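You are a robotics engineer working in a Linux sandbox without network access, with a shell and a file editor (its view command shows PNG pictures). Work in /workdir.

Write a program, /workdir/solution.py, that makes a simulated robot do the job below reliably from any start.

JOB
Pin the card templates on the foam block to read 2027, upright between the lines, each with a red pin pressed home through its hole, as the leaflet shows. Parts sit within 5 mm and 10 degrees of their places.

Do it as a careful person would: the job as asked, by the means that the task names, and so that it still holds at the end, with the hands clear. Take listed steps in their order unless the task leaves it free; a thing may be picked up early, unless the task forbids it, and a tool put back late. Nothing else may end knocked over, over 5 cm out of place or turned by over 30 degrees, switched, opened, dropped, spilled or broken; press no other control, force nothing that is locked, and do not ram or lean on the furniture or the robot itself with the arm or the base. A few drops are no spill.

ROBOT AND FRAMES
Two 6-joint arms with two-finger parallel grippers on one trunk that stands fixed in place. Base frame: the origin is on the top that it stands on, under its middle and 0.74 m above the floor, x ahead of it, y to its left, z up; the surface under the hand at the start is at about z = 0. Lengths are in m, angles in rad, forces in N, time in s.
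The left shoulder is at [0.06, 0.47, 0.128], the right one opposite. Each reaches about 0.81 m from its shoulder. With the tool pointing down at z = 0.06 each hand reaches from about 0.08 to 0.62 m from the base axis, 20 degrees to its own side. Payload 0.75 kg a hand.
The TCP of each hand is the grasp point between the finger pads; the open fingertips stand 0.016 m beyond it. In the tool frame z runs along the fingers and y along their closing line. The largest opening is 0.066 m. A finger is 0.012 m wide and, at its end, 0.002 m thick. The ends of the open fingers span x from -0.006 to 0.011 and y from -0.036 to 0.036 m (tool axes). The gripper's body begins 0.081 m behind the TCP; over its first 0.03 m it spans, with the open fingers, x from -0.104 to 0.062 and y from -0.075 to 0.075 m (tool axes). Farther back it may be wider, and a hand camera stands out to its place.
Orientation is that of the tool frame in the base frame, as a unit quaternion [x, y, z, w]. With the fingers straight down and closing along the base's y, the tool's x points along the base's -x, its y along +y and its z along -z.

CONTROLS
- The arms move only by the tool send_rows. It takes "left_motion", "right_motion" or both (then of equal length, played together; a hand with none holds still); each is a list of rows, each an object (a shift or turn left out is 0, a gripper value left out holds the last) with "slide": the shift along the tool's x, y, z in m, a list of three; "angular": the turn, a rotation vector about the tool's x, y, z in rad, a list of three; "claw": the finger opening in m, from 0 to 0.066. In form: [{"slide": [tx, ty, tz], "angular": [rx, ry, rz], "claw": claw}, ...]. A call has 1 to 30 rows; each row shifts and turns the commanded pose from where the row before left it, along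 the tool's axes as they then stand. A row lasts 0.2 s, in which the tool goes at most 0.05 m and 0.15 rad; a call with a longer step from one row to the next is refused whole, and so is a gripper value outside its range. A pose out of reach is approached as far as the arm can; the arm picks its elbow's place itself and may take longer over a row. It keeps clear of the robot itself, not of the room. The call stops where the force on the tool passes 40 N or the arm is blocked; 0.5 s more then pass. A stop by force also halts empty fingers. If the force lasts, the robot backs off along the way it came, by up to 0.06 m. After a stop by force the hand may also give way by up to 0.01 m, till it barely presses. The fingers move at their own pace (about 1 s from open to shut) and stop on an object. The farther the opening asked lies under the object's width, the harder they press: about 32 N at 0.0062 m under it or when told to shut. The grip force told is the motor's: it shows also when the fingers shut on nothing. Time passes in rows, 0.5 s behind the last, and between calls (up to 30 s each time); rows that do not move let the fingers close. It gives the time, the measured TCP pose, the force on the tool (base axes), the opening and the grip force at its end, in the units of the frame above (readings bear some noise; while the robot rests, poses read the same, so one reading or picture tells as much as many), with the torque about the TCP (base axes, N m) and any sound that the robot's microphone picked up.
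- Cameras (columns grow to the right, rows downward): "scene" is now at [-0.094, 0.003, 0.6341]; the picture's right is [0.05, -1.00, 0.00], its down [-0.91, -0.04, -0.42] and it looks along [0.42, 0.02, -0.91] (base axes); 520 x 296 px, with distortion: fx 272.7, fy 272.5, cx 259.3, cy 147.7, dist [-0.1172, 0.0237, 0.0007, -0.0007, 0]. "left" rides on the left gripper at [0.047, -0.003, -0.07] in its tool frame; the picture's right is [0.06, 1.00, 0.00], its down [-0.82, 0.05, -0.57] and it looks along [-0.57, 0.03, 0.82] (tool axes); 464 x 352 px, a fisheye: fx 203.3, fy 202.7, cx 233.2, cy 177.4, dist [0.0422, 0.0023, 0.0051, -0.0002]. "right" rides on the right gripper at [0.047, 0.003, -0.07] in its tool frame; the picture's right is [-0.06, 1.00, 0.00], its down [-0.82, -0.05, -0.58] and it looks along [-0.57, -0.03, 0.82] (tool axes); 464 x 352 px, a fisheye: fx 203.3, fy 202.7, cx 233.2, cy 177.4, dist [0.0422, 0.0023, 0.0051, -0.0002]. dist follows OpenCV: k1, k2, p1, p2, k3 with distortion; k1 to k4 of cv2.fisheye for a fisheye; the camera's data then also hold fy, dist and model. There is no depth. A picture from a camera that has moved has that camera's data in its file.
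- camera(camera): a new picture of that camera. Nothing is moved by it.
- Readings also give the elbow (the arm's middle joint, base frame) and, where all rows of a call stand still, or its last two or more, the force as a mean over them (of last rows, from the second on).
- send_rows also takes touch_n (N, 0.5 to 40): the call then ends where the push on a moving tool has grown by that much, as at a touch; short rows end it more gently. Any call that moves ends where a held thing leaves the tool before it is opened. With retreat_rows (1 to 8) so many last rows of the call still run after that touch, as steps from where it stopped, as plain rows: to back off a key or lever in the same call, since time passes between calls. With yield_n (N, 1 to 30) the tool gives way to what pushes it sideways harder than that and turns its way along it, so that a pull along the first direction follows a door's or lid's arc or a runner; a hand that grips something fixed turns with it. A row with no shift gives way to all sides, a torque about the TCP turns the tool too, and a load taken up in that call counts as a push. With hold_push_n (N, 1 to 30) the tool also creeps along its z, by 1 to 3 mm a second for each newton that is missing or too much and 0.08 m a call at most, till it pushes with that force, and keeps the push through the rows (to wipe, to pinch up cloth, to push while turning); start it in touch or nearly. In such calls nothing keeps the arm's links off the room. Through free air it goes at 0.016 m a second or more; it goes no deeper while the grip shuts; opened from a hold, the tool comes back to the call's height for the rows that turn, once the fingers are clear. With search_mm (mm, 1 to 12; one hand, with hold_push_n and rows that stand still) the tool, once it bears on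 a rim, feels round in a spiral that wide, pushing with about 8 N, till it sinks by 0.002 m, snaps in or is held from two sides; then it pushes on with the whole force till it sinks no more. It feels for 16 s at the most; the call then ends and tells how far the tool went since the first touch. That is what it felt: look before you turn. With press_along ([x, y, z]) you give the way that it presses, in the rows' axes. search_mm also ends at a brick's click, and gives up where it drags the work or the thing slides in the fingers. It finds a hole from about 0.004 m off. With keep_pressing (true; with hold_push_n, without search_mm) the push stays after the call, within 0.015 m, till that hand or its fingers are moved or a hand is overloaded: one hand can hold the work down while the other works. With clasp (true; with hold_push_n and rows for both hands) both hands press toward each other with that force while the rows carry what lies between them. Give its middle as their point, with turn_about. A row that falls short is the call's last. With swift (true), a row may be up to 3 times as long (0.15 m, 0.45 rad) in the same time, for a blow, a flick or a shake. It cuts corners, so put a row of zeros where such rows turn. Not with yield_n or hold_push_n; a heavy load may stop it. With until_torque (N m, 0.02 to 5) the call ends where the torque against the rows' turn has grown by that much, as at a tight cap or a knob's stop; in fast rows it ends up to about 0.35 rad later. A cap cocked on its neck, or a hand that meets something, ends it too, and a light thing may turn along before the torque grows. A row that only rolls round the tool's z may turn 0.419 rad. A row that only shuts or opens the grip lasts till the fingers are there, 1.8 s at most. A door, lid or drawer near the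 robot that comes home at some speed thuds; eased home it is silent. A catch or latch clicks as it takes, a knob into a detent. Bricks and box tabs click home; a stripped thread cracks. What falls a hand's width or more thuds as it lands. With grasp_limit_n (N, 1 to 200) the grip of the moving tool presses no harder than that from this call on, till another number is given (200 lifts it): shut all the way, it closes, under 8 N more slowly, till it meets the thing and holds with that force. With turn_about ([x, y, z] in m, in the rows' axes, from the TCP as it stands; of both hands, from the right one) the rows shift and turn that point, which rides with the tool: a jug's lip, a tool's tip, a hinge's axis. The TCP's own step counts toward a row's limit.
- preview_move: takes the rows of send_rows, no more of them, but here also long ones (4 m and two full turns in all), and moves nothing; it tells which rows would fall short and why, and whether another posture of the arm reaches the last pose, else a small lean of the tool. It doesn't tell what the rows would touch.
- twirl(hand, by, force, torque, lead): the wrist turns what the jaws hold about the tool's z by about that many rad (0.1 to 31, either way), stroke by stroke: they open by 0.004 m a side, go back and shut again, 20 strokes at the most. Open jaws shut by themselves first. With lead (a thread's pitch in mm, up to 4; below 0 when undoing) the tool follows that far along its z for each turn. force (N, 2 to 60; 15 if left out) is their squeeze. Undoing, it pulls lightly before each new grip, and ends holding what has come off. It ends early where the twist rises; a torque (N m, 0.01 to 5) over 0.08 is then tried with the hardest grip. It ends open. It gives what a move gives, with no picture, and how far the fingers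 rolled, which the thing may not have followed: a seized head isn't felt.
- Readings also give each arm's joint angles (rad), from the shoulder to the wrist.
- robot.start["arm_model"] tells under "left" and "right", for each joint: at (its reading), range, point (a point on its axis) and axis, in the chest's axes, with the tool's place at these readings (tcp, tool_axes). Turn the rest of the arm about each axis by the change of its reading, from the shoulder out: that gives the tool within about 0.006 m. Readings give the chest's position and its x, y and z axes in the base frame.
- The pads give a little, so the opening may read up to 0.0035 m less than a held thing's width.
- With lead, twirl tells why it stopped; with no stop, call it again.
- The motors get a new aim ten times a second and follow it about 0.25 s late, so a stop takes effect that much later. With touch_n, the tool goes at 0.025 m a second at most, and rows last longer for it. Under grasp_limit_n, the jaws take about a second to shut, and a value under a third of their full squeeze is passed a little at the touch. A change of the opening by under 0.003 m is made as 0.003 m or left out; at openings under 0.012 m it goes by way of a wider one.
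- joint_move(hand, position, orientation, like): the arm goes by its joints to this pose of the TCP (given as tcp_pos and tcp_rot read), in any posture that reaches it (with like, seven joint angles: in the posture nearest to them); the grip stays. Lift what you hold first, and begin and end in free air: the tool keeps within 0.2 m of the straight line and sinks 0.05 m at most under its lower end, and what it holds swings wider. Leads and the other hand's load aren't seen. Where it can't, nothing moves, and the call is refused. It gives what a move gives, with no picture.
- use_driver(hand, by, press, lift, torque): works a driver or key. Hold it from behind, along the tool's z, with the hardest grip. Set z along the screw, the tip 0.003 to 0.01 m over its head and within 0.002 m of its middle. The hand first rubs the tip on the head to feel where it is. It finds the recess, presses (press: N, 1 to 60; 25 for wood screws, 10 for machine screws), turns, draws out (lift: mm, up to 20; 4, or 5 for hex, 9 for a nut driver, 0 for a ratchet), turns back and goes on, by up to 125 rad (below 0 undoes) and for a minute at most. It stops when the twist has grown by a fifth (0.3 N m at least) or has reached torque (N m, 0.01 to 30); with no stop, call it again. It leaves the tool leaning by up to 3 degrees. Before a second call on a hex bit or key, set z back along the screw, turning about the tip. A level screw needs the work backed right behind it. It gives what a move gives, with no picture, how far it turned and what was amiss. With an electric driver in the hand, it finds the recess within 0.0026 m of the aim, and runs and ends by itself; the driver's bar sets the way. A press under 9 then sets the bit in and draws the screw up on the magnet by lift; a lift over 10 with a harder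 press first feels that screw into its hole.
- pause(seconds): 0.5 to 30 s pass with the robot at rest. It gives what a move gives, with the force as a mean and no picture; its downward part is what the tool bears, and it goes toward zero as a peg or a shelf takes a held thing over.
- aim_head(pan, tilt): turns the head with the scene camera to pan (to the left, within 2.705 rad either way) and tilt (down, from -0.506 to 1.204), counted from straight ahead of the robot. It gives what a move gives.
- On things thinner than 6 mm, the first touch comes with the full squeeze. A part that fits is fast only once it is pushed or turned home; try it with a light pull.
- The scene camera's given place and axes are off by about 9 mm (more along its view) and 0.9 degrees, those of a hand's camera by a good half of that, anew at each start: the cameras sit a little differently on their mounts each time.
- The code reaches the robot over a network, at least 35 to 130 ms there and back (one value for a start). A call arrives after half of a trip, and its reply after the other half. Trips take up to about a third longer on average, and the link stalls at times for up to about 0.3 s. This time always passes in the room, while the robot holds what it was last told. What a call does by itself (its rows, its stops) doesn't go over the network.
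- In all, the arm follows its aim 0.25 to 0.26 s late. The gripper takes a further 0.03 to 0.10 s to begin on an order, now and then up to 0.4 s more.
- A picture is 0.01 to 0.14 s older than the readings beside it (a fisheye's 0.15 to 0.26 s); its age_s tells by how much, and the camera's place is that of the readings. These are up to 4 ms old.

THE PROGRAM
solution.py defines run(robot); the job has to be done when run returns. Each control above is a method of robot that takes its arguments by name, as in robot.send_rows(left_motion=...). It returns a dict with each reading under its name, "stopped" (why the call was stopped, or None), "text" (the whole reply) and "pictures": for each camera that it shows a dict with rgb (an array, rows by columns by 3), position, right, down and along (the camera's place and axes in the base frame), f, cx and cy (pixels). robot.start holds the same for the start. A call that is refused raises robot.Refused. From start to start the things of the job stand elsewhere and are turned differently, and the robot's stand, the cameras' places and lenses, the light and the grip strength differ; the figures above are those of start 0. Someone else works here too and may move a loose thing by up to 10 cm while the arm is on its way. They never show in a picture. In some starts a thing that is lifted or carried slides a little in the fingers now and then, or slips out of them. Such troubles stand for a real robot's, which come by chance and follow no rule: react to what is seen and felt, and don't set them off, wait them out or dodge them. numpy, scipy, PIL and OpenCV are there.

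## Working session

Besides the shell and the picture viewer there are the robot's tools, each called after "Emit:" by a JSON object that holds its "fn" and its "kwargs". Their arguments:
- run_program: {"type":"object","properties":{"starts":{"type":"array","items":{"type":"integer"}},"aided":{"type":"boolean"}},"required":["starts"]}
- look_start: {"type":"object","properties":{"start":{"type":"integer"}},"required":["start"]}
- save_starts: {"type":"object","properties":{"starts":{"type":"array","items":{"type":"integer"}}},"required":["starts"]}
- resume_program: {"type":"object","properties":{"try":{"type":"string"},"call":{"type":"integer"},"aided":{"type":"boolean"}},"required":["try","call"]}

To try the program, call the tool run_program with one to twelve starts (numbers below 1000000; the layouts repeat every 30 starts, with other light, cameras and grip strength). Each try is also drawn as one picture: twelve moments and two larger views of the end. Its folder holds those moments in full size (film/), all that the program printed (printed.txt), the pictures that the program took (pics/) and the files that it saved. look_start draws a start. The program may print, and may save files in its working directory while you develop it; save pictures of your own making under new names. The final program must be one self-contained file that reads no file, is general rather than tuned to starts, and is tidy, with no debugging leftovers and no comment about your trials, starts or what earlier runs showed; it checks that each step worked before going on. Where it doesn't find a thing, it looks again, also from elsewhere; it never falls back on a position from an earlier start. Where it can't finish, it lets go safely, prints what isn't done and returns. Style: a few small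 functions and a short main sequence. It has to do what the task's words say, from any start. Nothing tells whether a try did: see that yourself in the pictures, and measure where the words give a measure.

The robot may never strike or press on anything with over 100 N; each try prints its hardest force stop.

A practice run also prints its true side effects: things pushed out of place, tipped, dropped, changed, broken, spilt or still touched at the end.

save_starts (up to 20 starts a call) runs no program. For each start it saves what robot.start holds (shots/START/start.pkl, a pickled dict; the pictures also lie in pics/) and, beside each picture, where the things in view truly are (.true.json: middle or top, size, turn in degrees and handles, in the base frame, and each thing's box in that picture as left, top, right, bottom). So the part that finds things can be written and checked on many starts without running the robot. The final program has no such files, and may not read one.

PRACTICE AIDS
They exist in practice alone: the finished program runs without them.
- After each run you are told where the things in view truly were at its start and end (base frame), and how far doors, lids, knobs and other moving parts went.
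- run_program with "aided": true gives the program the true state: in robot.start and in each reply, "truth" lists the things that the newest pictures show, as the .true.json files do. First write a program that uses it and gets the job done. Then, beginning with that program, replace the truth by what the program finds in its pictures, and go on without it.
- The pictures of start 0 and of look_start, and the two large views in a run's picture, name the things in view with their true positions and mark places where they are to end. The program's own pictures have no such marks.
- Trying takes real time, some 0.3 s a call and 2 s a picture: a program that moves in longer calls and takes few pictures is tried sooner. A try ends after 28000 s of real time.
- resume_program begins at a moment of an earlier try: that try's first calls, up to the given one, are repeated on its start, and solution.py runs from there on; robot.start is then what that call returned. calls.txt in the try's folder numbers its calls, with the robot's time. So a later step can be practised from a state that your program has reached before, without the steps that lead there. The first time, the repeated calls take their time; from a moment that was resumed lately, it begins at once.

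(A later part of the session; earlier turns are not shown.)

```bash
cd /workdir && cat src/p4_arm* src/p5_find*
```

```text
# ---------------------------------------------------------------- the arms

JOINTS = [0, 1, 3, 4, 5, 6]
DEAD_BAND = np.array([4.5, 10, 4.5, 0, 0, 0]) / 1000
STIFFNESS = np.array([100, 230, 190, 90, 90, 15]) * 1000.0
WAIST_LIMIT = 76.5 * DEG
JOINT_ERROR = np.array([1.2, 1.5, 1.5, 2.5, 2.5, 2.5]) * DEG
FINGERTIP = np.array([8.8, 0, 16.5])
TRAVEL_Z = 100.0


def tool_at(tip, heading, lean):
    """The tool with its fingertips at tip, its camera toward heading and leaning that way (degrees)."""
    turn = frame(turn=(0, lean * DEG, 0)) @ frame(turn=(np.pi, 0, 0))
    return yawed(tip, heading * DEG) @ turn @ frame(-FINGERTIP)


def tip_of(tool):
    return placed(tool, FINGERTIP)


def rows_between(start, end):
    """The fewest rows that lead from one pose to the other."""
    step = twist_between(np.eye(4), inverse(start) @ end)
    count = int(max(np.linalg.norm(step[:3]) / 0.145, np.linalg.norm(step[3:]) / 48)) + 1
    turn, shift = step[:3] / count, step[3:] / count / 1000
    return [{"slide": placed(frame(turn=-i * turn), shift).tolist(), "angular": turn.tolist()}
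            for i in range(count)]


class Arm:
    """One arm: its kinematics, its friction, the error in its readings, and what it holds."""

    def __init__(self, robot, side):
        self.robot, self.side, self.reply = robot, side, robot.start
        self.sign = 1 if side == "left" else -1
        model, chest = robot.start["arm_model"][side], np.array(robot.start["chest position"])
        self.zero, self.limits = np.array(model["at"])[JOINTS], np.array(model["range"])[JOINTS]
        self.pivots = 1000 * (np.array(model["point"])[JOINTS] + chest)
        self.axes = unit(np.array(model["axis"])[JOINTS])
        self.tool = frame(1000 * (model["tcp"] + chest),
                          Rotation.from_matrix(np.transpose(model["tool_axes"])).as_rotvec())
        self.joints = self.solve(self.read_pose(), self.zero)
        self.aim, self.heading = self.joints, np.zeros(6)
        self.mount = inverse(self.read_pose()) @ picture_pose(robot.start["pictures"][side])
        self.load, self.held, self.width = None, None, 0
        self.calibrated = self.snapped = False
        self.forget()

    def forget(self):
        self.error, self.cov = np.zeros(9), np.diag(np.r_[JOINT_ERROR, 12, 12, 4] ** 2)
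        self.looked_from = self.joints

    def read(self, name):
        return np.array(self.reply[f"{self.side}_{name}"])

    def read_pose(self):
        return frame(1000 * self.read("tcp_pos"), Rotation.from_quat(self.read("tcp_rot")).as_rotvec())

    @property
    def opening(self):
        return 1000 * float(self.read("opening"))

    def forward(self, joints, end=np.eye(4)):
        """The pose of something fixed to the tool, and its twist for each joint's turn."""
        chain, axes, pivots = np.eye(4), [], []
        for axis, pivot, angle in zip(self.axes, self.pivots, joints - self.zero):
            axes.append(chain[:3, :3] @ axis)
            pivots.append(placed(chain, pivot))
            chain = chain @ frame(pivot, axis * angle) @ frame(-pivot)
        pose = chain @ self.tool @ end
        return pose, np.c_[axes, np.cross(axes, pose[:3, 3] - pivots)].T

    def solve(self, goal, joints):
        scale = np.r_[200, 200, 200, 1, 1, 1]
        for _ in range(40):
            pose, slope = self.forward(joints)
            miss, slope = twist_between(pose, goal) * scale, slope * scale[:, None]
            if np.abs(miss).max() < 0.005:
                return joints
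            step = np.linalg.solve(slope.T @ slope + np.eye(6), slope.T @ miss)
            joints = joints + step / max(1, 2 * np.abs(step).max())
        raise Trouble(f"the {self.side} hand cannot reach there")

    def joints_for(self, goal):
        """The readings at which the tool truly has this pose, with the elbow up."""
        wrist = placed(goal, [0, 0, -200]) - self.pivots[1]
        waist = np.arctan2(-self.sign * wrist[1], wrist[0])
        roll = waist + self.sign * np.arctan2(-goal[0, 1], goal[1, 1])
        seed = np.array([waist, 0.3, 1.1, 0, 1.7, (roll + np.pi) % (2 * np.pi) - np.pi])
        return self.solve(shifted(goal, -self.error[6:]), seed) - self.error[:6]

    def room(self, goal):
        """How many mm the wrist is then from the limits of its reach; below 0 if beyond them."""
        try:
            joints = self.joints_for(goal)
        except Trouble:
            return -100
        wrist = placed(self.forward(joints)[0], [0, 0, -200]) - self.pivots[1]
        stops = np.minimum(joints - self.limits[:, 0], self.limits[:, 1] - joints).min()
        return min(600 - np.linalg.norm(wrist), (WAIST_LIMIT - joints[0]) * np.hypot(*wrist[:2]), 200 * stops)

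    def camera(self, error):
        pose, slope = self.forward(self.joints + error[:6], self.mount)
        return shifted(pose, error[6:]), np.c_[slope, np.eye(6)[:, 3:]]

    def pose_at(self, joints):
        return shifted(self.forward(joints + self.error[:6])[0], self.error[6:])

    @property
    def pose(self):
        return self.pose_at(self.joints)

    def look(self):
        moved = np.abs(self.joints - self.looked_from)
        drift = 0.002 + 0.02 * np.minimum(moved + 0.3 * moved.max(), 0.8)
        self.cov, self.looked_from = self.cov + np.diag(np.r_[drift, 0, 0, 0] ** 2), self.joints
        view = View(self.robot.camera(camera=self.side)["pictures"][self.side], self)
        view.hide_fingers(Fingers(self.opening).borders, self.mount)
        if isinstance(self.load, Card):
            view.hide_load(placed(self.held, self.load.points), self.mount)
        return view

    def calibrate(self, views):
        """Learn where the camera truly sits on the hand, from the fingertips against the brightest ground."""
        view, shape = views[-1], Fingers(self.opening)
        view.rgb = np.max([other.rgb for other in views], 0)
        guess = view.slide(shape, self.pose, lattice((24, 24, 28), (1.2, 1.2, 2)) @ view.camera[:3, :3].T)
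        seen = view.expect(shape, guess, spread(0.3, 0.3, 5, 5), (3, 2, 1.5, 1.5), held=True)
        self.mount, self.calibrated = inverse(seen) @ self.pose @ self.mount, True

    def send(self, aims, claw=None, **options):
        """Play the rows that lead through these joint aims."""
        poses = [self.forward(aim)[0] for aim in [self.aim, *aims]]
        rows = [row for start, end in zip(poses, poses[1:]) for row in rows_between(start, end)]
        if claw is not None:
            rows[0]["claw"] = claw / 1000
        for first in range(0, len(rows), 30):
            self.reply = self.robot.send_rows(**{f"{self.side}_motion": rows[first:first + 30]}, **options)
            self.snapped |= "snap" in self.reply["text"]
            if self.reply["stopped"]:
                break
        self.joints, self.aim = self.solve(self.read_pose(), self.read("joint angles")[JOINTS]), aims[-1]
        if self.reply["stopped"] or "short by" in self.reply["text"]:
            self.aim, self.heading = self.joints, np.zeros(6)
            reason = self.reply["stopped"] or f"the {self.side} hand fell short of its aim"
            if self.load and "left the tool" in reason:
                self.release()
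            raise Trouble(reason)

    def drive(self, way, speed, claw=None, still=2, bend=lambda joints: joints):
        """Turn the joints by this much, first taking up the friction of those that turn back."""
        span = twist_between(self.forward(self.joints)[0], self.forward(self.joints + way)[0])
        count = int(max(np.linalg.norm(span[3:]), 320 * np.linalg.norm(way)) / speed) + 1
        heading = np.where(np.abs(way) > 0.002, np.sign(way), self.heading)
        lead, self.heading = self.aim - self.joints + (heading - self.heading) * DEAD_BAND, heading
        aims = [bend(self.joints + way * (i + 1) / count) + lead for i in range(count)]
        self.send(aims + aims[-1:] * still, claw)

    def move(self, goal, speed=10):
        self.drive(self.joints_for(goal) - self.joints, speed)

    def slide(self, shift, speed, still=2):
        goal = shifted(self.forward(self.joints)[0], shift)
        self.drive(self.solve(goal, self.joints) - self.joints, speed, still=still)

    def aloft(self, joints):
        """These joints, with the shoulder raised so far that the fingertips pass over everything."""
        lack = max(TRAVEL_Z - tip_of(self.pose_at(joints))[2], 0)
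        return joints + np.eye(6)[1] * lack / self.forward(joints, frame(FINGERTIP))[1][5, 1]

    def travel(self, goal, claw=None):
        """Rise, and go above the goal without dipping on the way."""
        lack = TRAVEL_Z - tip_of(self.pose)[2]
        if lack > 8:
            self.slide(UP * min(lack, 40), 20, still=0)
        if lack > 48:
            self.drive(self.aloft(self.joints) - self.joints, 30, still=0)
        end = self.joints_for(raised(goal, np.clip(TRAVEL_Z - tip_of(goal)[2], 0, 40)))
        self.drive(self.aloft(end) - self.joints, 35, claw, bend=self.aloft)

    def slope(self):
        """A way up along which no big joint has to turn back on coming down, nor the fingers move sideways."""
        outward = unit((placed(self.pose, [0, 0, -200]) - self.pivots[1]) * [1, 1, 0])
        ways = [UP + 0.15 * (outward + side * np.cross(UP, outward)) for side in (1, -1)]
        return min(ways, key=lambda way: abs(way @ self.pose[:3, 1]))

    def descend(self, point, target, heights):
        """Bring a point of the tool down toward the target by stages, correcting at each."""
        for height in heights:
            self.slide(target + height * self.slope() - placed(self.pose, point), 3, still=1)
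            if (placed(self.pose, point) - target)[2] > height + 4.5 and self.read("ft_force")[2] > 12:
                raise Trouble(f"something is in the {self.side} hand's way")

    def press(self, force, line, sag):
        """Push straight down with this force, on the upright line through a pose of the readings."""
        depth = self.forward(self.joints)[0][2, 3] - line[2, 3]
        joints = self.solve(shifted(line, UP * depth), self.joints)
        aim = joints + sag - force * self.forward(joints)[1][5] / STIFFNESS
        self.send([self.aim + (aim - self.aim) * part for part in (0.25, 0.5, 0.75, 1, 1)])

    def grip(self, shape, pose, width):
        self.load, self.held, self.width, self.snapped = shape, inverse(self.pose) @ pose, width, False
        self.send([self.aim] * 2, 0, grasp_limit_n=shape.SQUEEZE)
        self.check_grip()

    def check_grip(self):
        if abs(self.opening - self.width) > 4:
            self.release()
            raise Trouble(f"the {self.side} hand has no proper hold")

    def release(self):
        """Open the fingers a little and rise clear."""
        self.load = None
        self.send([self.aim] * 2, min(max(self.width + 6, 22), 66), grasp_limit_n=200)
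        self.slide(UP * 28, 6)

    def lowest(self):
        """The height of the lowest point of the load and the fingertips."""
        tips = FINGERTIP + [[0, self.width / 2, 0], [0, -self.width / 2, 0]]
        return placed(self.pose, np.vstack([placed(self.held, self.load.points), tips]))[:, 2].min()



# ---------------------------------------------------------------- finding things

def likely_poses(view, shape, centre, half, yaws, least=0.55):
    """Where a flat shape may lie, level with centre and near it: (likeness, pose), best first."""
    step, radius = shape.GRAIN, shape.RADIUS // shape.GRAIN * shape.GRAIN
    image, places = view.from_above(view.image(shape), centre + UP * shape.TOP, np.add(half, radius), step)
    cells = int(radius / step)
    grid = np.stack(np.mgrid[-cells:cells + 1, -cells:cells + 1], -1) * step
    beyond = shape.beyond(grid.reshape(-1, 2)).reshape(grid.shape[:2]).astype("float32") / step
    scores = []
    for yaw in yaws:
        turn = cv2.getRotationMatrix2D((cells, cells), yaw / DEG, 1)
        turned = cv2.warpAffine(beyond, turn, beyond.shape, borderValue=99)
        scores.append(cv2.matchTemplate(image, np.clip(0.5 - turned / 2, 0, 1), cv2.TM_CCOEFF_NORMED,
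                                        mask=(turned < 6).astype("float32")))
    scores = np.nan_to_num(scores, posinf=0)
    best = scores.max(0)
    peaks = np.argwhere((best == cv2.dilate(best, np.ones((25, 25)))) & (best > least))
    found = [(best[i, j], yawed(places[i + cells, j + cells] - UP * shape.TOP, yaws[scores[:, i, j].argmax()]))
             for i, j in peaks]
    return sorted(found, key=lambda item: -item[0])


def red_spots(view, centre, half):
    """The places, level with centre, of red patches of about a pin's size."""
    image, places = view.from_above(view.rgb[..., 0] - 1.7 * view.rgb[..., 1], centre, half)
    count, labels, stats, _ = cv2.connectedComponentsWithStats((image > 20).astype("uint8"))
    return [places[labels == i].mean(0) for i in range(1, count) if 40 < stats[i, cv2.CC_STAT_AREA] < 900]


def find_foam(views):
    for view in views:
        for _, guess in likely_poses(view, FOAM, np.array([200, 0, FOAM_Z]), (150, 220), np.arange(-45, 46, 5) * DEG):
            pose = view.fit(FOAM, guess, spread(0.01, 3, 10, 0.01), FINE, shifts((5, 5), 5), least=0.6)
            if pose is not None:
                return pose
    raise Trouble("the block is not in sight")
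```

```bash
cd /workdir && cat src/p6_bench* src/p7_cards*
```

```text
# ---------------------------------------------------------------- the bench

PINNED_Z = 72.0
SPARE_PLACES = [yawed((100, y, BOARD_Z - FOAM_Z), yaw * DEG)
                for yaw in (0, 45, -45, 90, -90, 120, -120, 180) for y in (0, 60, -60, 110)]
HOUSINGS = np.vstack([lattice((15, 24, 0), (10, 8, 1)) + (50, 0, -53),
                      lattice((80, 75, 0), (16, 15, 1)) + (-22, 0, -81)])


def hand_points(opening):
    """Points on the outside of the fingers, the camera and the gripper's body."""
    fingers = [np.linspace(border[1:7], border[2:8], 4).reshape(-1, 3) for border in Fingers(opening).borders]
    return np.vstack([*fingers, HOUSINGS])


def at_least(tool, height):
    return raised(tool, max(height - tip_of(tool)[2], 0))


class Bench:
    """The robot at its work: where the block is, what is in the way, and how far the job is."""

    def __init__(self, robot):
        self.robot, self.foam = robot, None
        self.pinned = self.setbacks = self.misses = 0
        self.left, self.right = self.arms = Arm(robot, "left"), Arm(robot, "right")

    @property
    def card(self):
        return DIGITS[self.pinned]

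    @property
    def slot(self):
        return self.foam @ frame(SLOTS[self.pinned])

    @property
    def hole(self):
        return placed(self.foam, HOLES[self.pinned])

    @property
    def spare_places(self):
        """Poses on the free part of the board, between the block and the leaflet."""
        return [self.foam @ place for place in SPARE_PLACES]

    def ground(self, points, pins=False):
        """The height of the kit under each point."""
        boxes = np.array(BOXES + [(x, y, 8, 8, PINNED_Z) for x, y, _ in HOLES[:self.pinned * pins]])
        away = placed(inverse(self.foam), points)[..., None, :2] - boxes[:, :2]
        return ((np.abs(away) < boxes[:, 2:4]).all(-1) * boxes[:, 4]).max(-1)

    def resting(self, view, point, height):
        """The place on the ground above which a point of that height shows like this one."""
        for level in (FOAM_Z, RAIL_Z, REST_Z, BOARD_Z, 0):
            place = view.behind(point, level + height) - UP * height
            if self.ground(place) >= level:
                return place

    def clearance(self, tool, opening):
        """By how much the hand clears the kit; only the fingertips may bear on it."""
        points = hand_points(opening)
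        needed = np.clip((FINGERTIP[2] - points[:, 2]) / 3 - 5, -5, 4)
        points = placed(tool, points)
        return (points[:, 2] - self.ground(points, pins=True) - needed).min()

    def suited(self, ways):
        """The ways, (arm, tool pose, ...), that are clear and in easy reach; failing that, those that barely are."""
        for room, slack in ((15, 0), (3, 4)):
            found = False
            for way in ways:
                arm, tools, opening = way[:3]
                if all(self.clearance(tool, opening) > -slack
                       and arm.room(tool) > room and arm.room(raised(tool, 40)) > room for tool in tools):
                    found = True
                    yield way
            if found:
                return

    def choose(self, ways, purpose):
        for way in self.suited(ways):
            return way
        raise Trouble(f"no hand can get to {purpose}")

    def free_arms(self, point):
        """The empty hands, that on the point's side first."""
        return [arm for arm in self.arms[::1 if point[1] > -60 else -1] if arm.load is None]

    def send_in(self, arm, goal, claw=None):
        """Travel with one hand while the other keeps out of the way."""
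        self.park(self.right if arm is self.left else self.left)
        arm.travel(goal, claw)

    def needle_is_in(self, arm):
        point = placed(arm.pose, arm.held[:3, 3])
        return arm.load is PIN and point[2] < self.ground(point) - 2 and point[2] > RAIL_Z

    def park(self, arm):
        """Take the hand aside; it keeps only a pin that is ready to go in."""
        if arm.load and self.needle_is_in(arm):
            arm.release()
        if arm.load not in (None, PIN):
            self.set_down(arm, self.spare_places)
        goal = tool_at((250, 340 * arm.sign, 170), 0, 0)
        if np.linalg.norm(tip_of(arm.pose) - tip_of(goal)) > 35:
            arm.travel(goal, None if arm.load else 66)

    def set_down(self, arm, places):
        """Lay the load on the board, at the first of these poses that the hand gets to."""
        ways = [(arm, [place @ inverse(arm.held)], arm.width) for place in places]
        _, (tool,), _ = self.choose(ways, "a free place")
        arm.travel(tool)
        arm.move(raised(tool, 30))
        arm.descend(FINGERTIP, tip_of(arm.pose) + UP * (BOARD_Z - 1 - arm.lowest()), (8, 0))
        arm.release()

    def scenes(self):
        """Pictures by the head camera with the hands aside, straight ahead first."""
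        for pan, tilt in ((0, 1.05), (0.4, 1.15), (-0.4, 1.15)):
            for arm in self.arms:
                self.park(arm)
            self.robot.aim_head(pan=pan, tilt=tilt)
            picture = self.robot.camera(camera="scene")["pictures"]["scene"]
            yield View(picture, Head(picture))

    def views(self):
        """Pictures of the board for as long as more are asked for: by the head, then by the hands."""
        for view in self.scenes():
            view.fit(FOAM, self.foam, KNOWN, FINE, shifts((8, 8), 8))
            yield view
        for x, y in product((-10, 100), (200, 0, -200)):
            view = self.look_at(placed(self.foam, (x, y, 40)))
            if view is not None:
                yield view

    def sight(self, arm):
        """A picture by the hand, with the arm's error corrected by the block in it."""
        view = arm.look()
        view.expect(FOAM, self.foam, KNOWN, COARSE[:4], shifts((10, 10), 10))
        lengthwise = np.outer(np.arange(-10, 11, 2), np.r_[0, 0, 0, self.foam[:3, 1]])
        view.fit(Foam(HOLES[self.pinned + 1:]), self.foam, KNOWN, COARSE[3:], lengthwise)
        return view

    def look_at(self, point):
        """A close picture of a place, if a hand can get above it."""
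        ways = [(arm, [at_least(tool_at(point + UP * 33, heading * arm.sign, lean), height)], 66)
                for height, arm, lean, heading in product((60, 85), self.free_arms(point), (20, 32), (20, 0, 50, 80))]
        for arm, (tool,), _ in self.suited(ways):
            self.send_in(arm, raised(tool, 12), 66)
            arm.move(raised(tool, 12), 15)
            return self.sight(arm) if self.ground(point) == FOAM_Z else arm.look()

    def calibrate(self, arm, posts):
        """Show the hand's camera its fingertips against the white block, from each of these poses."""
        views = [View(self.robot.start["pictures"][arm.side], arm)]
        for post in posts:
            self.send_in(arm, post)
            views.append(arm.look())
        arm.calibrate(views)

    def orient(self):
        """Find the block, and let each arm learn from it how far its readings are off."""
        self.foam = find_foam(self.scenes())
        for arm in (self.right, self.left):
            arm.forget()
            post = self.foam @ tool_at((50 - 15 * (self.setbacks % 3), 110 * arm.sign, 70), 20 * arm.sign, 10)
            if arm.calibrated:
                self.send_in(arm, post)
            else:
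                self.calibrate(arm, [self.foam @ tool_at((55, 80 * arm.sign, 50), 35 * arm.sign, 15), post])
            arm.look().expect(FOAM, self.foam, KNOWN, (14, *COARSE), shifts((30, 30), 15))


# ---------------------------------------------------------------- handling

def pick(bench, arm, shape, pose, grip, width):
    """Close in on a thing, measuring it anew as the hand comes down, and grip it."""
    tilt = tilt_of(pose) / DEG
    doubt = spread(0.01 + 0.3 * tilt, 2, 2, 0.7 + 0.2 * tilt)
    bench.misses += 1
    bench.send_in(arm, pose @ grip, opening_for(width))
    for height in (45, 22):
        arm.move(shifted(pose @ grip, arm.slope() * height))
        pose = arm.look().expect(shape, pose, doubt, COARSE, shifts((8, 8), 8))
    for heights in ((12, 5), (0,)):
        arm.descend(FINGERTIP, tip_of(pose @ grip), heights)
        pose = arm.look().expect(shape, pose, doubt, least=0.4)
    arm.grip(shape, pose, width)


def opening_for(width):
    return min(width + 11, 66)


def grips_on(shape, pose, misses):
    """The grips on a lying thing, (tool pose, width), the best first; each miss puts another first.

    Off its rest only the fingers' very tips get beside a card, and they hold just a single stroke.
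    """
    on_rest = abs(pose[2, 3] - REST_Z) < 3 and tilt_of(pose) < 5 * DEG
    grips = rotated([grip for grip in shape.grips if on_rest or grip[2] < 20], misses)
    flips = rotated((0, 180), misses // len(grips))
    for flip, (point, heading, width), lean in product(flips, grips, (20, 27, 34, 10, 0)):
        yield yawed((*point, shape.GRIP_HEIGHT), (heading + flip) * DEG) @ tool_at((2, 0, 0), 0, lean), width


def lift(bench, shape, pose, goals):
    """Take up a lying thing by a grip that also suits one of the goals; return the arm and that goal."""
    ways = [(arm, [pose @ grip], opening_for(width), grip, width)
            for arm, (grip, width) in product(bench.free_arms(pose[:3, 3]), grips_on(shape, pose, bench.misses))]
    ways = [(arm, [goal @ grip], opening, grip, width, goal)
            for goal, (arm, _, opening, grip, width) in product(goals, bench.suited(ways))]
    arm, _, _, grip, width, goal = bench.choose(ways, f"the {shape.name}")
    pick(bench, arm, shape, pose, grip, width)
    arm.slide(UP * 20, 5)
    measure_load(arm, arm.look())
    bench.misses = 0
    return arm, goal


def measure_load(arm, view):
    """Learn how the thing now sits in the fingers."""
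    arm.check_grip()
    pose = view.expect(arm.load, arm.pose @ arm.held, spread(2.5, 2.5, 2, 1), COARSE[1:], shifts((5, 5), 5), held=True)
    arm.held = inverse(arm.pose) @ pose


# ---------------------------------------------------------------- the cards

YAWS = np.arange(-180, 180, 12) * DEG
TILTS = np.pad(lattice((25, 25), (25, 25)) * DEG, ((0, 0), (0, 4)))


def examine_card(bench, place):
    """The pose of the next digit's card from a close look at a place, or None if it is not there."""
    card, view = bench.card, bench.look_at(place)
    for _, guess in likely_poses(view, card, place, (25, 25), YAWS, 0.45)[:2] if view else []:
        pose = view.fit(card, guess, spread(15, 10, 10, 10), COARSE, TILTS, least=0.7, held=True)
        if pose is not None and tilt_of(pose) < 5 * DEG:
            start = np.r_[0, 0, 0, view.behind(pose[:3, 3], place[2]) - place]
            pose = view.fit(card, yawed(place, yaw_of(pose)), spread(0.01, 3, 4, 0.5), COARSE, [start])
        if pose is not None and tilt_of(pose) < 40 * DEG:
            return hole_end_first(view, pose) if card is NOUGHT else pose


def hole_end_first(view, pose):
    """The nought's outline fits either way round; its hole tells which is right."""
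    def card_colour(pose):
        points = NOUGHT.hole + UP * NOUGHT.TOP + lattice((1, 1, 0), (1, 1, 1))
        return sample(NOUGHT.colour(view.rgb), view.pixels(placed(pose, points))).mean()
    return min(pose, pose @ yawed(0, np.pi), key=card_colour)


def find_card(bench):
    """The pose of a loose card of the next digit: one on the block first, else the nearest."""
    taken, slot = placed(bench.foam, SLOTS[:bench.pinned]), bench.slot[:3, 3]
    for view in bench.views():
        ranked = []
        for likeness, guess in likely_poses(view, bench.card, placed(bench.foam, (40, 0, -25)), (165, 370), YAWS, 0.6):
            place = bench.resting(view, guess[:3, 3], 0)
            if all(distance(place, other) > 20 for other in taken):
                unlikely = likeness < 0.77 and place[2] < FOAM_Z - 1 and not bench.setbacks
                ranked.append((unlikely, distance(place, slot), place))
        for *_, place in sorted(ranked, key=lambda item: item[:2])[:4]:
            pose = examine_card(bench, place)
            if pose is not None:
                return pose
    raise Trouble(f"no loose {bench.card.name} is in sight")


def lies_well(bench, pose, tolerance):
    """Whether the card lies upright in its slot, with its hole over the block's."""
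    turn = np.linalg.norm(twist_between(bench.slot, pose)[:3])
    return distance(placed(pose, bench.card.hole), bench.hole) < tolerance and turn < 5.5 * DEG


def place_card(bench, arm, goal):
    """Lower the card with its hole over the block's, and let it go."""
    arm.travel(shifted(goal @ inverse(arm.held), arm.slope() * 30))
    measure_load(arm, bench.sight(arm))
    arm.move(shifted(goal @ inverse(arm.held), arm.slope() * 18), 8)
    for heights in ((9, 5), (2.5, 0.3)):
        measure_load(arm, bench.sight(arm))
        hole = placed(arm.held, bench.card.hole)
        target = bench.hole + UP * (placed(arm.pose, hole)[2] - arm.lowest())
        arm.descend(hole, target, heights)
    for _ in range(3):
        if distance(placed(arm.pose, hole), target) > 1.3:
            arm.descend(hole, target, (0.3,))
    arm.release()


def lay_card(bench):
    """Bring the next digit's card into its slot, and return its pose there.

    A hand at the end of its reach lets the card down slanting, or leaves it on the board for the other.
    """
    card, pose = bench.card, find_card(bench)
    goals = [raised(bench.slot, abs(tilt) / 2) @ frame(turn=(0, tilt * DEG, 0)) for tilt in (0, 4, -4, 8, -8, 12, -12)]
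    for tries_left in range(4, -1, -1):
        if lies_well(bench, pose, 1.9 if tries_left > 1 else 2.5):
            return pose
        if not tries_left:
            raise Trouble(f"the {card.name} does not come to lie over its hole")
        arm, goal = lift(bench, card, pose, goals + bench.spare_places)
        if goal[2, 3] < RAIL_Z:
            bench.set_down(arm, [goal, *bench.spare_places])
            pose = find_card(bench)
        else:
            place_card(bench, arm, goal)
            pose = bench.sight(arm).expect(card, bench.slot, spread(0.01, 5, 4, 0.1), COARSE, shifts((6, 6), 6))
```

```bash
cd /workdir && cat src/p8_pins* dev/hook.py dev/q7.py
```

```text
# ---------------------------------------------------------------- the pins

HEADINGS = (-35, -20, -50, -65, -78, -5)
STANDING_GRIPS = [tool_at((1, 0, 15.3), 0, lean) for lean in (30, 35, 40)]
LYING_GRIPS = [tool_at((0, 0, 16), 0, lean) for lean in (55, 60, 65)]
PIN_WIDTH, STANDING_DEPTH, HOME_DEPTH = 11.5, 14.5, 13.0


def point_first(view, pose):
    """A lying pin's head looks much the same either way round; the needle tells which is right."""
    def streak(pose):
        image = view.rgb.mean(2)
        points = lattice((4, 0, 0), (1, 1, 1)) + (16, 0, LYING_PIN.AXIS[2, 3])
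        cut = np.array([sample(image, view.pixels(placed(pose, points + (0, y, 0)))).mean()
                        for y in np.arange(-4, 4.1, 0.5)])
        left, middle, right = cut[:-8], cut[4:-4], cut[8:]
        return np.nan_to_num(np.abs(2 * middle - left - right) - np.abs(left - right)).max()
    return max(pose, pose @ yawed(0, np.pi), key=streak)


def examine_pin(bench, place):
    """The shape and pose of a pin from a close look at a place, or None if there is none."""
    view = bench.look_at(place + UP * 8)
    spots = red_spots(view, place + UP * 8, (35, 35)) if view else []
    if not spots:
        return None
    place = min(spots, key=lambda spot: distance(spot, place)) - UP * 8
    in_holder = abs(place[2] - RAIL_Z) < 1
    if in_holder or distance(place, bench.hole) < 12:
        doubt = spread(0.01, 0.01, 4, 0.5 if in_holder else 6)
        pose = view.fit(PIN, frame(place - UP * STANDING_DEPTH), doubt, COARSE, shifts((4, 4), 4), least=0.6)
        if pose is not None:
            return PIN, pose
    turns = np.outer(np.arange(-90, 90, 15) * DEG, [0, 0, 1, 0, 0, 0])
    pose = view.fit(LYING_PIN, frame(place), spread(0.01, 90, 4, 1), COARSE[1:], turns, least=0.55)
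    return None if pose is None else (LYING_PIN, point_first(view, pose))


def find_pin(bench):
    """The shape and pose of a loose pin: one on the block first, then those in the holder."""
    taken = placed(bench.foam, HOLES[:bench.pinned])
    for view in bench.views():
        spots = red_spots(view, placed(bench.foam, (30, 0, -16)), (170, 400))
        places = [bench.resting(view, spot, 8) for spot in spots]
        places = [place for place in places if all(distance(place, other) > 10 for other in taken)]
        for place in sorted(places, key=lambda place: (-place[2], place[1]))[:5]:
            found = examine_pin(bench, place)
            if found:
                return found
    raise Trouble("no loose pin is in sight")


def pin_ways(bench, poses, grips):
    """The ways for the right hand to take a pin at one of these poses and press it home."""
    return [(bench.right, [pose @ grip, yawed(bench.hole - UP * HOME_DEPTH, heading * DEG) @ grip],
             opening_for(PIN_WIDTH), pose, grip) for grip, heading, pose in product(grips, HEADINGS, poses)]


def take_standing_pin(bench, pose):
    poses = [yawed(pose[:3, 3], heading * DEG) for heading in rotated((-25, -50, 0, -75), bench.misses)]
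    arm, *_, pose, grip = bench.choose(pin_ways(bench, poses, STANDING_GRIPS), "the pin")
    pick(bench, arm, PIN, pose, grip, PIN_WIDTH)


def take_lying_pin(bench, pose):
    """Grip a lying pin from behind; if it lies badly for that, only lay it down better.

    On the white block its needle does not show, so from there it always goes to the board first.
    """
    axis, direct = LYING_PIN.AXIS, pose[2, 3] < FOAM_Z - 5 and not bench.misses
    for arm, *_, grip in bench.suited(pin_ways(bench, [pose @ axis], LYING_GRIPS) if direct else []):
        pick(bench, arm, LYING_PIN, pose, axis @ grip, PIN_WIDTH)
        arm.load, arm.held = PIN, arm.held @ axis
        return
    ways = pin_ways(bench, [place @ axis for place in bench.spare_places], LYING_GRIPS)
    goals = [way[3] @ inverse(axis) for way in islice(bench.suited(ways), 8)] + bench.spare_places
    arm, goal = lift(bench, LYING_PIN, pose, goals)
    bench.set_down(arm, [goal, *goals])


def take_pin(bench):
    """See to it that the right hand holds a pin."""
    for _ in range(4):
        if bench.right.load is None:
            shape, pose = find_pin(bench)
            (take_standing_pin if shape is PIN else take_lying_pin)(bench, pose)
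    if bench.right.load is None:
        raise Trouble("no pin lies so that it can be pressed in")
    bench.misses = 0


def side_view(bench, laid):
    """A picture by the left hand; along the block, the card tells its place better than the block does."""
    view = bench.sight(bench.left)
    bench.left.cov[6:8, 6:8] += 16 * np.eye(2)
    view.fit(bench.card, laid, KNOWN, COARSE[1:], shifts((6, 6), 6))
    return view


def measure_pin(arm, own, side):
    """Learn from two pictures how the pin sits in the fingers; tell whether its needle shows."""
    arm.check_grip()
    pose, doubt, shows = arm.pose @ arm.held, spread(1.5, 0.01, 1.5, 1.5), False
    for view, shape, reaches, widen in ((own, PIN, COARSE[1:], 5), (own, NEEDLE, FINE[1:], 1),
                                        (side, FLANGE, FINE[1:], 1), (side, NEEDLE, (2, 1.5, 1.5), 1)):
        seen = view.fit(shape, pose, doubt, reaches, least=0.5 if shape is NEEDLE else 0.35, held=True)
        shows |= shape is NEEDLE and view.match > 0.3
        if seen is not None:
            pose, doubt = seen, widen * view.doubt + spread(0.1, 0.01, 0.1, 0.1)
    arm.held = inverse(arm.pose) @ pose
    return shows


def steer_pin(bench, laid):
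    """Bring the needle's point into the card's hole while the left hand watches from the side."""
    arm, hole = bench.right, bench.hole
    bench.sight(arm)
    pin = arm.pose @ arm.held
    upright = frame(hole + arm.slope() * 22, np.cross(pin[:3, 2], UP)) @ frame(-pin[:3, 3])
    arm.move(upright @ arm.pose, 8)
    bench.sight(arm)
    needle_shows = False
    for heights in ((13, 8), (4,), (1.5,)):
        mouth = (hole + placed(laid, bench.card.hole)) / 2 + UP * Card.TOP
        arm.descend(arm.held[:3, 3], mouth, heights)
        view = bench.sight(arm)
        laid = view.expect(bench.card, laid, spread(0.01, 1, 1, 0.01), FINE)
        if not lies_well(bench, laid, 3):
            raise Trouble(f"the {bench.card.name} has left its place")
        needle_shows |= measure_pin(arm, view, side_view(bench, laid))
    if not needle_shows:
        arm.load, arm.held = LYING_PIN, arm.held @ inverse(LYING_PIN.AXIS)
        raise Trouble("the needle does not point at the hole")
    arm.descend(arm.held[:3, 3], (hole + placed(laid, bench.card.hole)) / 2, (-0.5,))


def press_pin(bench):
    """Press the pin in, step by step harder; tell whether its needle has entered."""
    arm = bench.right
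    miss = bench.hole - placed(arm.pose, arm.held[:3, 3])
    line, sag = shifted(arm.forward(arm.joints)[0], miss), arm.aim - arm.joints
    for force in (3, 6, 8, 10, 11, 12, 13, 14, 15, 16, 18):
        arm.press(force, line, sag)
        depth = (bench.hole - placed(arm.pose, arm.held[:3, 3]))[2]
        stuck = depth < 2 and (force > 11 or force > 7 and arm.read("ft_force")[2] > 9)
        if stuck or depth > HOME_DEPTH + 1:
            break
    arm.press(0, line, sag)
    return not stuck


def watch(bench):
    """Post the left hand where it sees the hole from the side of the right hand."""
    side = yaw_of(bench.right.pose @ bench.right.held) / DEG + 105
    bench.left.travel(tool_at(placed(yawed(bench.hole, side * DEG), (150, 0, 45)), side, 30), 66)
    bench.sight(bench.left)


def insert_pin(bench, laid):
    """Carry the pin to the hole and press it in, aiming anew if it stands on the rim."""
    arm = bench.right
    arm.slide(UP * 25, 3)
    homes = [yawed(bench.hole - UP * HOME_DEPTH, heading * DEG) for heading in HEADINGS]
    _, (tool,), _ = bench.choose([(arm, [home @ inverse(arm.held)], 22) for home in homes], "the hole")
    bench.send_in(arm, shifted(tool, arm.slope() * 43))
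    watch(bench)
    for _ in range(3):
        steer_pin(bench, laid)
        if press_pin(bench):
            return
        arm.slide(UP * 12, 3)
    raise Trouble("the needle does not find the hole")


def pin_card(bench, laid):
    """Press a pin home through the card, and see that it is home."""
    take_pin(bench)
    arm, again = bench.right, bench.needle_is_in(bench.right)
    if again:
        watch(bench)
        press_pin(bench)
    else:
        insert_pin(bench, laid)
    arm.release()
    guess = frame(placed(laid, bench.card.hole) - UP * 12)
    pin = side_view(bench, laid).expect(PIN, guess, spread(1, 0.01, 1, 3), COARSE[1:])
    if FOAM_Z - pin[2, 3] < HOME_DEPTH - 1.2 or not (arm.snapped or again):
        raise Trouble("the pin is not home yet")


# ---------------------------------------------------------------- the job

PATIENCE = 8


def clear_away(bench):
    """Put down whatever is still held, and take both hands aside."""
    for arm, _ in product(bench.arms, range(3)):
        try:
            if arm.load:
                bench.set_down(arm, bench.spare_places)
            bench.park(arm)
        except (Trouble, bench.robot.Refused) as trouble:
            print(f"Trouble in taking the {arm.side} hand aside: {trouble}.")


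def run(robot):
    bench = Bench(robot)
    while bench.pinned < len(DIGITS) and bench.setbacks < PATIENCE:
        try:
            bench.orient()
            while bench.pinned < len(DIGITS):
                pin_card(bench, lay_card(bench))
                bench.pinned, bench.setbacks = bench.pinned + 1, 0
        except (Trouble, robot.Refused) as trouble:
            print(f"Setback at digit {bench.pinned + 1}: {trouble}.")
            bench.setbacks += 1
    clear_away(bench)
    if bench.pinned < len(DIGITS):
        print("Not done: the digits", ", ".join(card.name for card in DIGITS[bench.pinned:]), "are not pinned.")
    else:
        print("All four digits are pinned.")


# ---- dev hooks
import re, pickle, time, copy, os, builtins, traceback
np.set_printoptions(precision=1, suppress=True, linewidth=200)
LOG=[]
_F=open('log.txt','w')
def log(*a): builtins.print(*a,file=_F,flush=True)
def print(*a):
    log('!!',*a); builtins.print(*a)
    if 'Setback' in a[0]: log('   at',[f.name+':%d'%f.lineno for f in traceback.extract_tb(__import__('sys').exc_info()[2])][1:])
def show(p):
    if p is None: return 'None'
    e=Rotation.from_matrix(p[:3,:3]).as_euler('xyz',degrees=True)
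    return '(%.1f %.1f %.1f | %.1f %.1f %.1f)'%(*p[:3,3],*e)
def sname(s): return s.name if isinstance(s,Card) else type(s).__name__
def overlay(view,shape,pose,col):
    if not hasattr(view,'im'): view.im=cv2.resize(view.lens['rgb'][...,::-1],None,fx=2,fy=2,interpolation=cv2.INTER_CUBIC)
    px=view.trace(shape,pose,view.camera,1.5)[3]
    for u in np.round((px+0.5)*2-0.5).astype(int):
        if 0<=u[0]<view.im.shape[1] and 0<=u[1]<view.im.shape[0]: view.im[u[1],u[0]]=col
_vinit=View.__init__
def vinit(s,p,o):
    _vinit(s,p,o); s.n=len(LOG); st={k:copy.deepcopy(v) for k,v in o.__dict__.items() if k not in('robot','reply','load')}
    LOG.append(dict(pic=p,state=st,fits=[],truth=TRUTH[0],call=SPY[0].n,foam=BENCH[0].foam,pinned=BENCH[0].pinned,reply={k:v for k,v in getattr(o,'reply',{}).items() if k not in('pictures','truth','arm_model')}))
View.__init__=vinit
_fit=View.fit
def fit(s,shape,guess,doubt,*a,**k):
    s.match=0; before=s.camera; r=_fit(s,shape,guess,doubt,*a,**k)
    LOG[s.n]['fits'].append((sname(shape),guess,doubt,a,k,r,s.match))
    d=twist_between(before,s.camera)
    log('    v%d %s %s m=%.2f %s cam %s %s'%(s.n,getattr(s.owner,'side','h')[0],sname(shape),s.match,show(r) if r is not None else 'NONE '+show(guess),d[:3]/DEG,d[3:]))
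    overlay(s,shape,guess if r is None else r,(255,0,255) if r is None else (0,255,0)); cv2.imwrite('v%03d.jpg'%s.n,s.im,[1,88])
    return r
View.fit=fit
TRUTH=[None]; SPY=[None]; BENCH=[None]
class Spy:
    def __init__(s,robot): s.r=robot; s.start=robot.start; s.Refused=robot.Refused; TRUTH[0]=robot.start.get('truth'); s.n=0; s.clock=0
    def __getattr__(s,name):
        def call(**k):
            r=getattr(s.r,name)(**k); s.n+=1; s.clock=r.get('clock',s.clock)
            if name=='camera': TRUTH[0]=r.get('truth')
            t=' '.join(l for l in r['text'].split('\n') if not re.match(r"(clock|chest|head pan|(left|right)_|(left|right) joints allow)",l)).strip()
            if r.get('stopped') or (t and name=='send_rows' and t!='heard: snap'): log('  #%d'%s.n,t[:200])
            return r
        return call
def truth(*names):
    T=TRUTH[0] or []; b=[t for t in T if 'block' in t['name']]
    L=['%s %s %d %d'%(t['name'].split()[-1],np.round(np.array(t['centre'])*1000).astype(int),t['yaw'],t['tilt']) for t in T if any(n in t['name'] for n in names)]
    if L: log('     true','; '.join(L))
SENDS=[]
_send=Arm.send
def send(s,aims,*a,**k):
    try: return _send(s,aims,*a,**k)
    finally: SENDS.append(dict(side=s.side,n=s.robot.n,aim=aims[-1],joints=s.joints,F=s.read('ft_force'),pose=s.pose,opening=s.opening,load=s.load and s.load.name,text=s.reply['stopped']))
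Arm.send=send
_binit=Bench.__init__
def binit(s,r): BENCH[0]=s; _binit(s,r)
Bench.__init__=binit
def wrap(owner,name,before=None,after=None):
    f=owner[name] if isinstance(owner,dict) else getattr(owner,name)
    def g(*a,**k):
        if before: before(*a,**k)
        r=f(*a,**k)
        if after: after(r,*a,**k)
        return r
    owner.__setitem__(name,g) if isinstance(owner,dict) else setattr(owner,name,g)
G=globals()
def tool_txt(t):
    z=-t[:3,2]; return 'h%d l%d'%(np.arctan2(-t[0,1]*-1,t[1,1]*-1)/DEG,np.arccos(z[2])/DEG)
STATE={}
wrap(G,'lay_card',lambda b: log('SLOT',b.pinned,'call',SPY[0].n,'t %.0f'%SPY[0].clock))
wrap(G,'find_card',after=lambda r,b:(log('  found card',show(inverse(b.foam)@r)),truth('card','block') if b.setbacks else 0))
wrap(G,'find_pin',after=lambda r,b:(log('  found',sname(r[0]),show(inverse(b.foam)@r[1])),truth('pin','block') if b.setbacks or r[0] is not PIN else 0))
def _pick(b,arm,shape,pose,grip,width): STATE['grip']=grip; log('  pick',arm.side,sname(shape),'w',width,tool_txt(pose@grip),'call',SPY[0].n)
wrap(G,'pick',_pick)
wrap(Arm,'grip',lambda s,shape,pose,w: log('  miss',tip_of(s.pose)-tip_of(pose@STATE['grip']),'F',s.read('ft_force')),lambda r,s,*a: log('  grip %.1f'%s.opening,s.read('grasp_force')))
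def _ml(r,arm,*a):
    d=inverse(STATE['held'])@arm.held
    if np.linalg.norm(d[:3,3])>1.5 or tilt_of(d)>2.5*DEG or abs(yaw_of(d))>2.5*DEG: log('  inhand shift',show(d),'%.1f'%arm.opening)
def _mp(r,arm,*a):
    p=arm.pose@arm.held; log('  two-view',show(inverse(STATE['held'])@arm.held),'tip',p[:3,3]-BENCH[0].hole,'tilt %.1f'%(tilt_of(p)/DEG),[t['tilt'] for t in TRUTH[0] or [] if 'pin' in t['name'] and t['centre'][2]>.066])
wrap(G,'measure_load',lambda arm,*a: STATE.update(held=arm.held),_ml)
wrap(G,'measure_pin',lambda arm,*a: STATE.update(held=arm.held),_mp)
wrap(G,'place_card',lambda b,arm,goal: log('  place tilt %.0f'%(tilt_of(goal)/DEG),tool_txt(goal@inverse(arm.held)),'call',SPY[0].n))
def _lw(r,b,pose,tol):
    d=placed(pose,b.card.hole)-b.hole
    if tol<2.9 and np.linalg.norm(d)<40: log(' RESULT card',b.pinned,d[:2],'yaw %.1f'%(yaw_of(inverse(b.slot)@pose)/DEG),r)
wrap(G,'lies_well',after=_lw)
def _pr(r,s,force,*a):
    at=placed(s.pose,s.held[:3,3])-BENCH[0].hole; STATE['push'].append('%d:%s%.0f%s'%(force,at if force in(3,0) else '%.1f/'%at[2],s.read('ft_force')[2],'*'*('snap' in s.reply['text'])))
wrap(Arm,'press',after=_pr)
wrap(G,'press_pin',lambda b: STATE.update(push=[tool_txt(b.right.pose),str(placed(b.right.pose,b.right.held[:3,3])-b.hole)]),lambda r,b: log('  push',' '.join(STATE['push']),r))
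wrap(Bench,'set_down',lambda b,arm,places: log('  set_down',arm.side,arm.load.name,show(inverse(b.foam)@places[0]),'call',SPY[0].n))
wrap(G,'pin_card',after=lambda r,b,laid: log(' RESULT pin',b.pinned,LOG[-1]['fits'][-1][5][:3,3]-b.hole,'m %.2f'%LOG[-1]['fits'][-1][6]))
_run=run
def run(robot):
    t=time.process_time(); SPY[0]=Spy(robot)
    try: _run(SPY[0])
    finally:
        pickle.dump(LOG,open('log.pkl','wb')); pickle.dump(SENDS,open('sends.pkl','wb')); log('END cpu',round(time.process_time()-t),'views',len(LOG),'t %.0f'%SPY[0].clock)
from replay import *
import lib,time
L=load(23,11)
class Stop(Exception): pass
def fake(bench,arm,shape,pose,grip,width): raise Stop(arm,grip,width)
def txt(t): return 'h%d l%d'%(np.arctan2(t[0,1],-t[1,1])/DEG,np.arccos(-t[2,2])/DEG)
def mk(foam,k):
    b=bench_of(L,0); b.misses=0; b.foam=foam; b.pinned=k
    b.arms=b.left,b.right=[view(L,[i for i,l in enumerate(L) if l['state'].get('side')==s][0]).owner for s in ('left','right')]
    return b
def plan(b,shape,pose,goals):
    ch=b.choose; rec=[]
    def c(ways,p): rec.append(ch(ways,p)); return rec[-1]
    b.choose=c; lib.pick=fake
    try: lift(b,shape,pose,goals)
    except Stop: pass
    finally: del b.choose
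    arm,(t,),_,grip,w,goal=rec[-1]
    return goal,'%s w%d %s>%s t%d r%d'%(arm.side[0],w,txt(pose@grip),txt(t),tilt_of(goal)/DEG,min(arm.room(t),arm.room(raised(t,40)),arm.room(pose@grip),99))
if __name__=='__main__':
  for c in [(131,0),(131,50),(131,-50),(181,0),(181,50),(231,-100),(231,50),(231,100)]:
    foam=frame((*c,53)); t0=time.time(); out=[]
    for k,r in enumerate([(114,182),(10,182),(10,258),(114,258)]):
        b=mk(foam,k); pose=foam@frame((*r,-35))
        goals=[raised(b.slot,abs(t)/2)@frame(turn=(0,t*DEG,0)) for t in (0,4,-4,8,-8,12,-12)]+b.spare_places
        g,s=plan(b,b.card,pose,goals)
        if g[2,3]<28: s+=' RELAY%s '%(inverse(foam)@g)[:2,3].astype(int)+plan(b,b.card,g,goals)[1]
        w=b.choose(pin_ways(b,[yawed(placed(foam,(22,-270+28*k,-39.5)),h*DEG) for h in (-25,-50,0,-75)],STANDING_GRIPS),'')
        l=next(b.suited(pin_ways(b,[p@LYING_PIN.AXIS for p in b.spare_places],LYING_GRIPS)),None)
        out.append(s+' | pin '+txt(w[1][0])+'>'+txt(w[1][1])+' | lying '+('-' if l is None else txt(l[1][0])+'>'+txt(l[1][1])))
    print(c,'%.0fs'%(time.time()-t0)); print('   '+'\n   '.join(out),flush=True)
```

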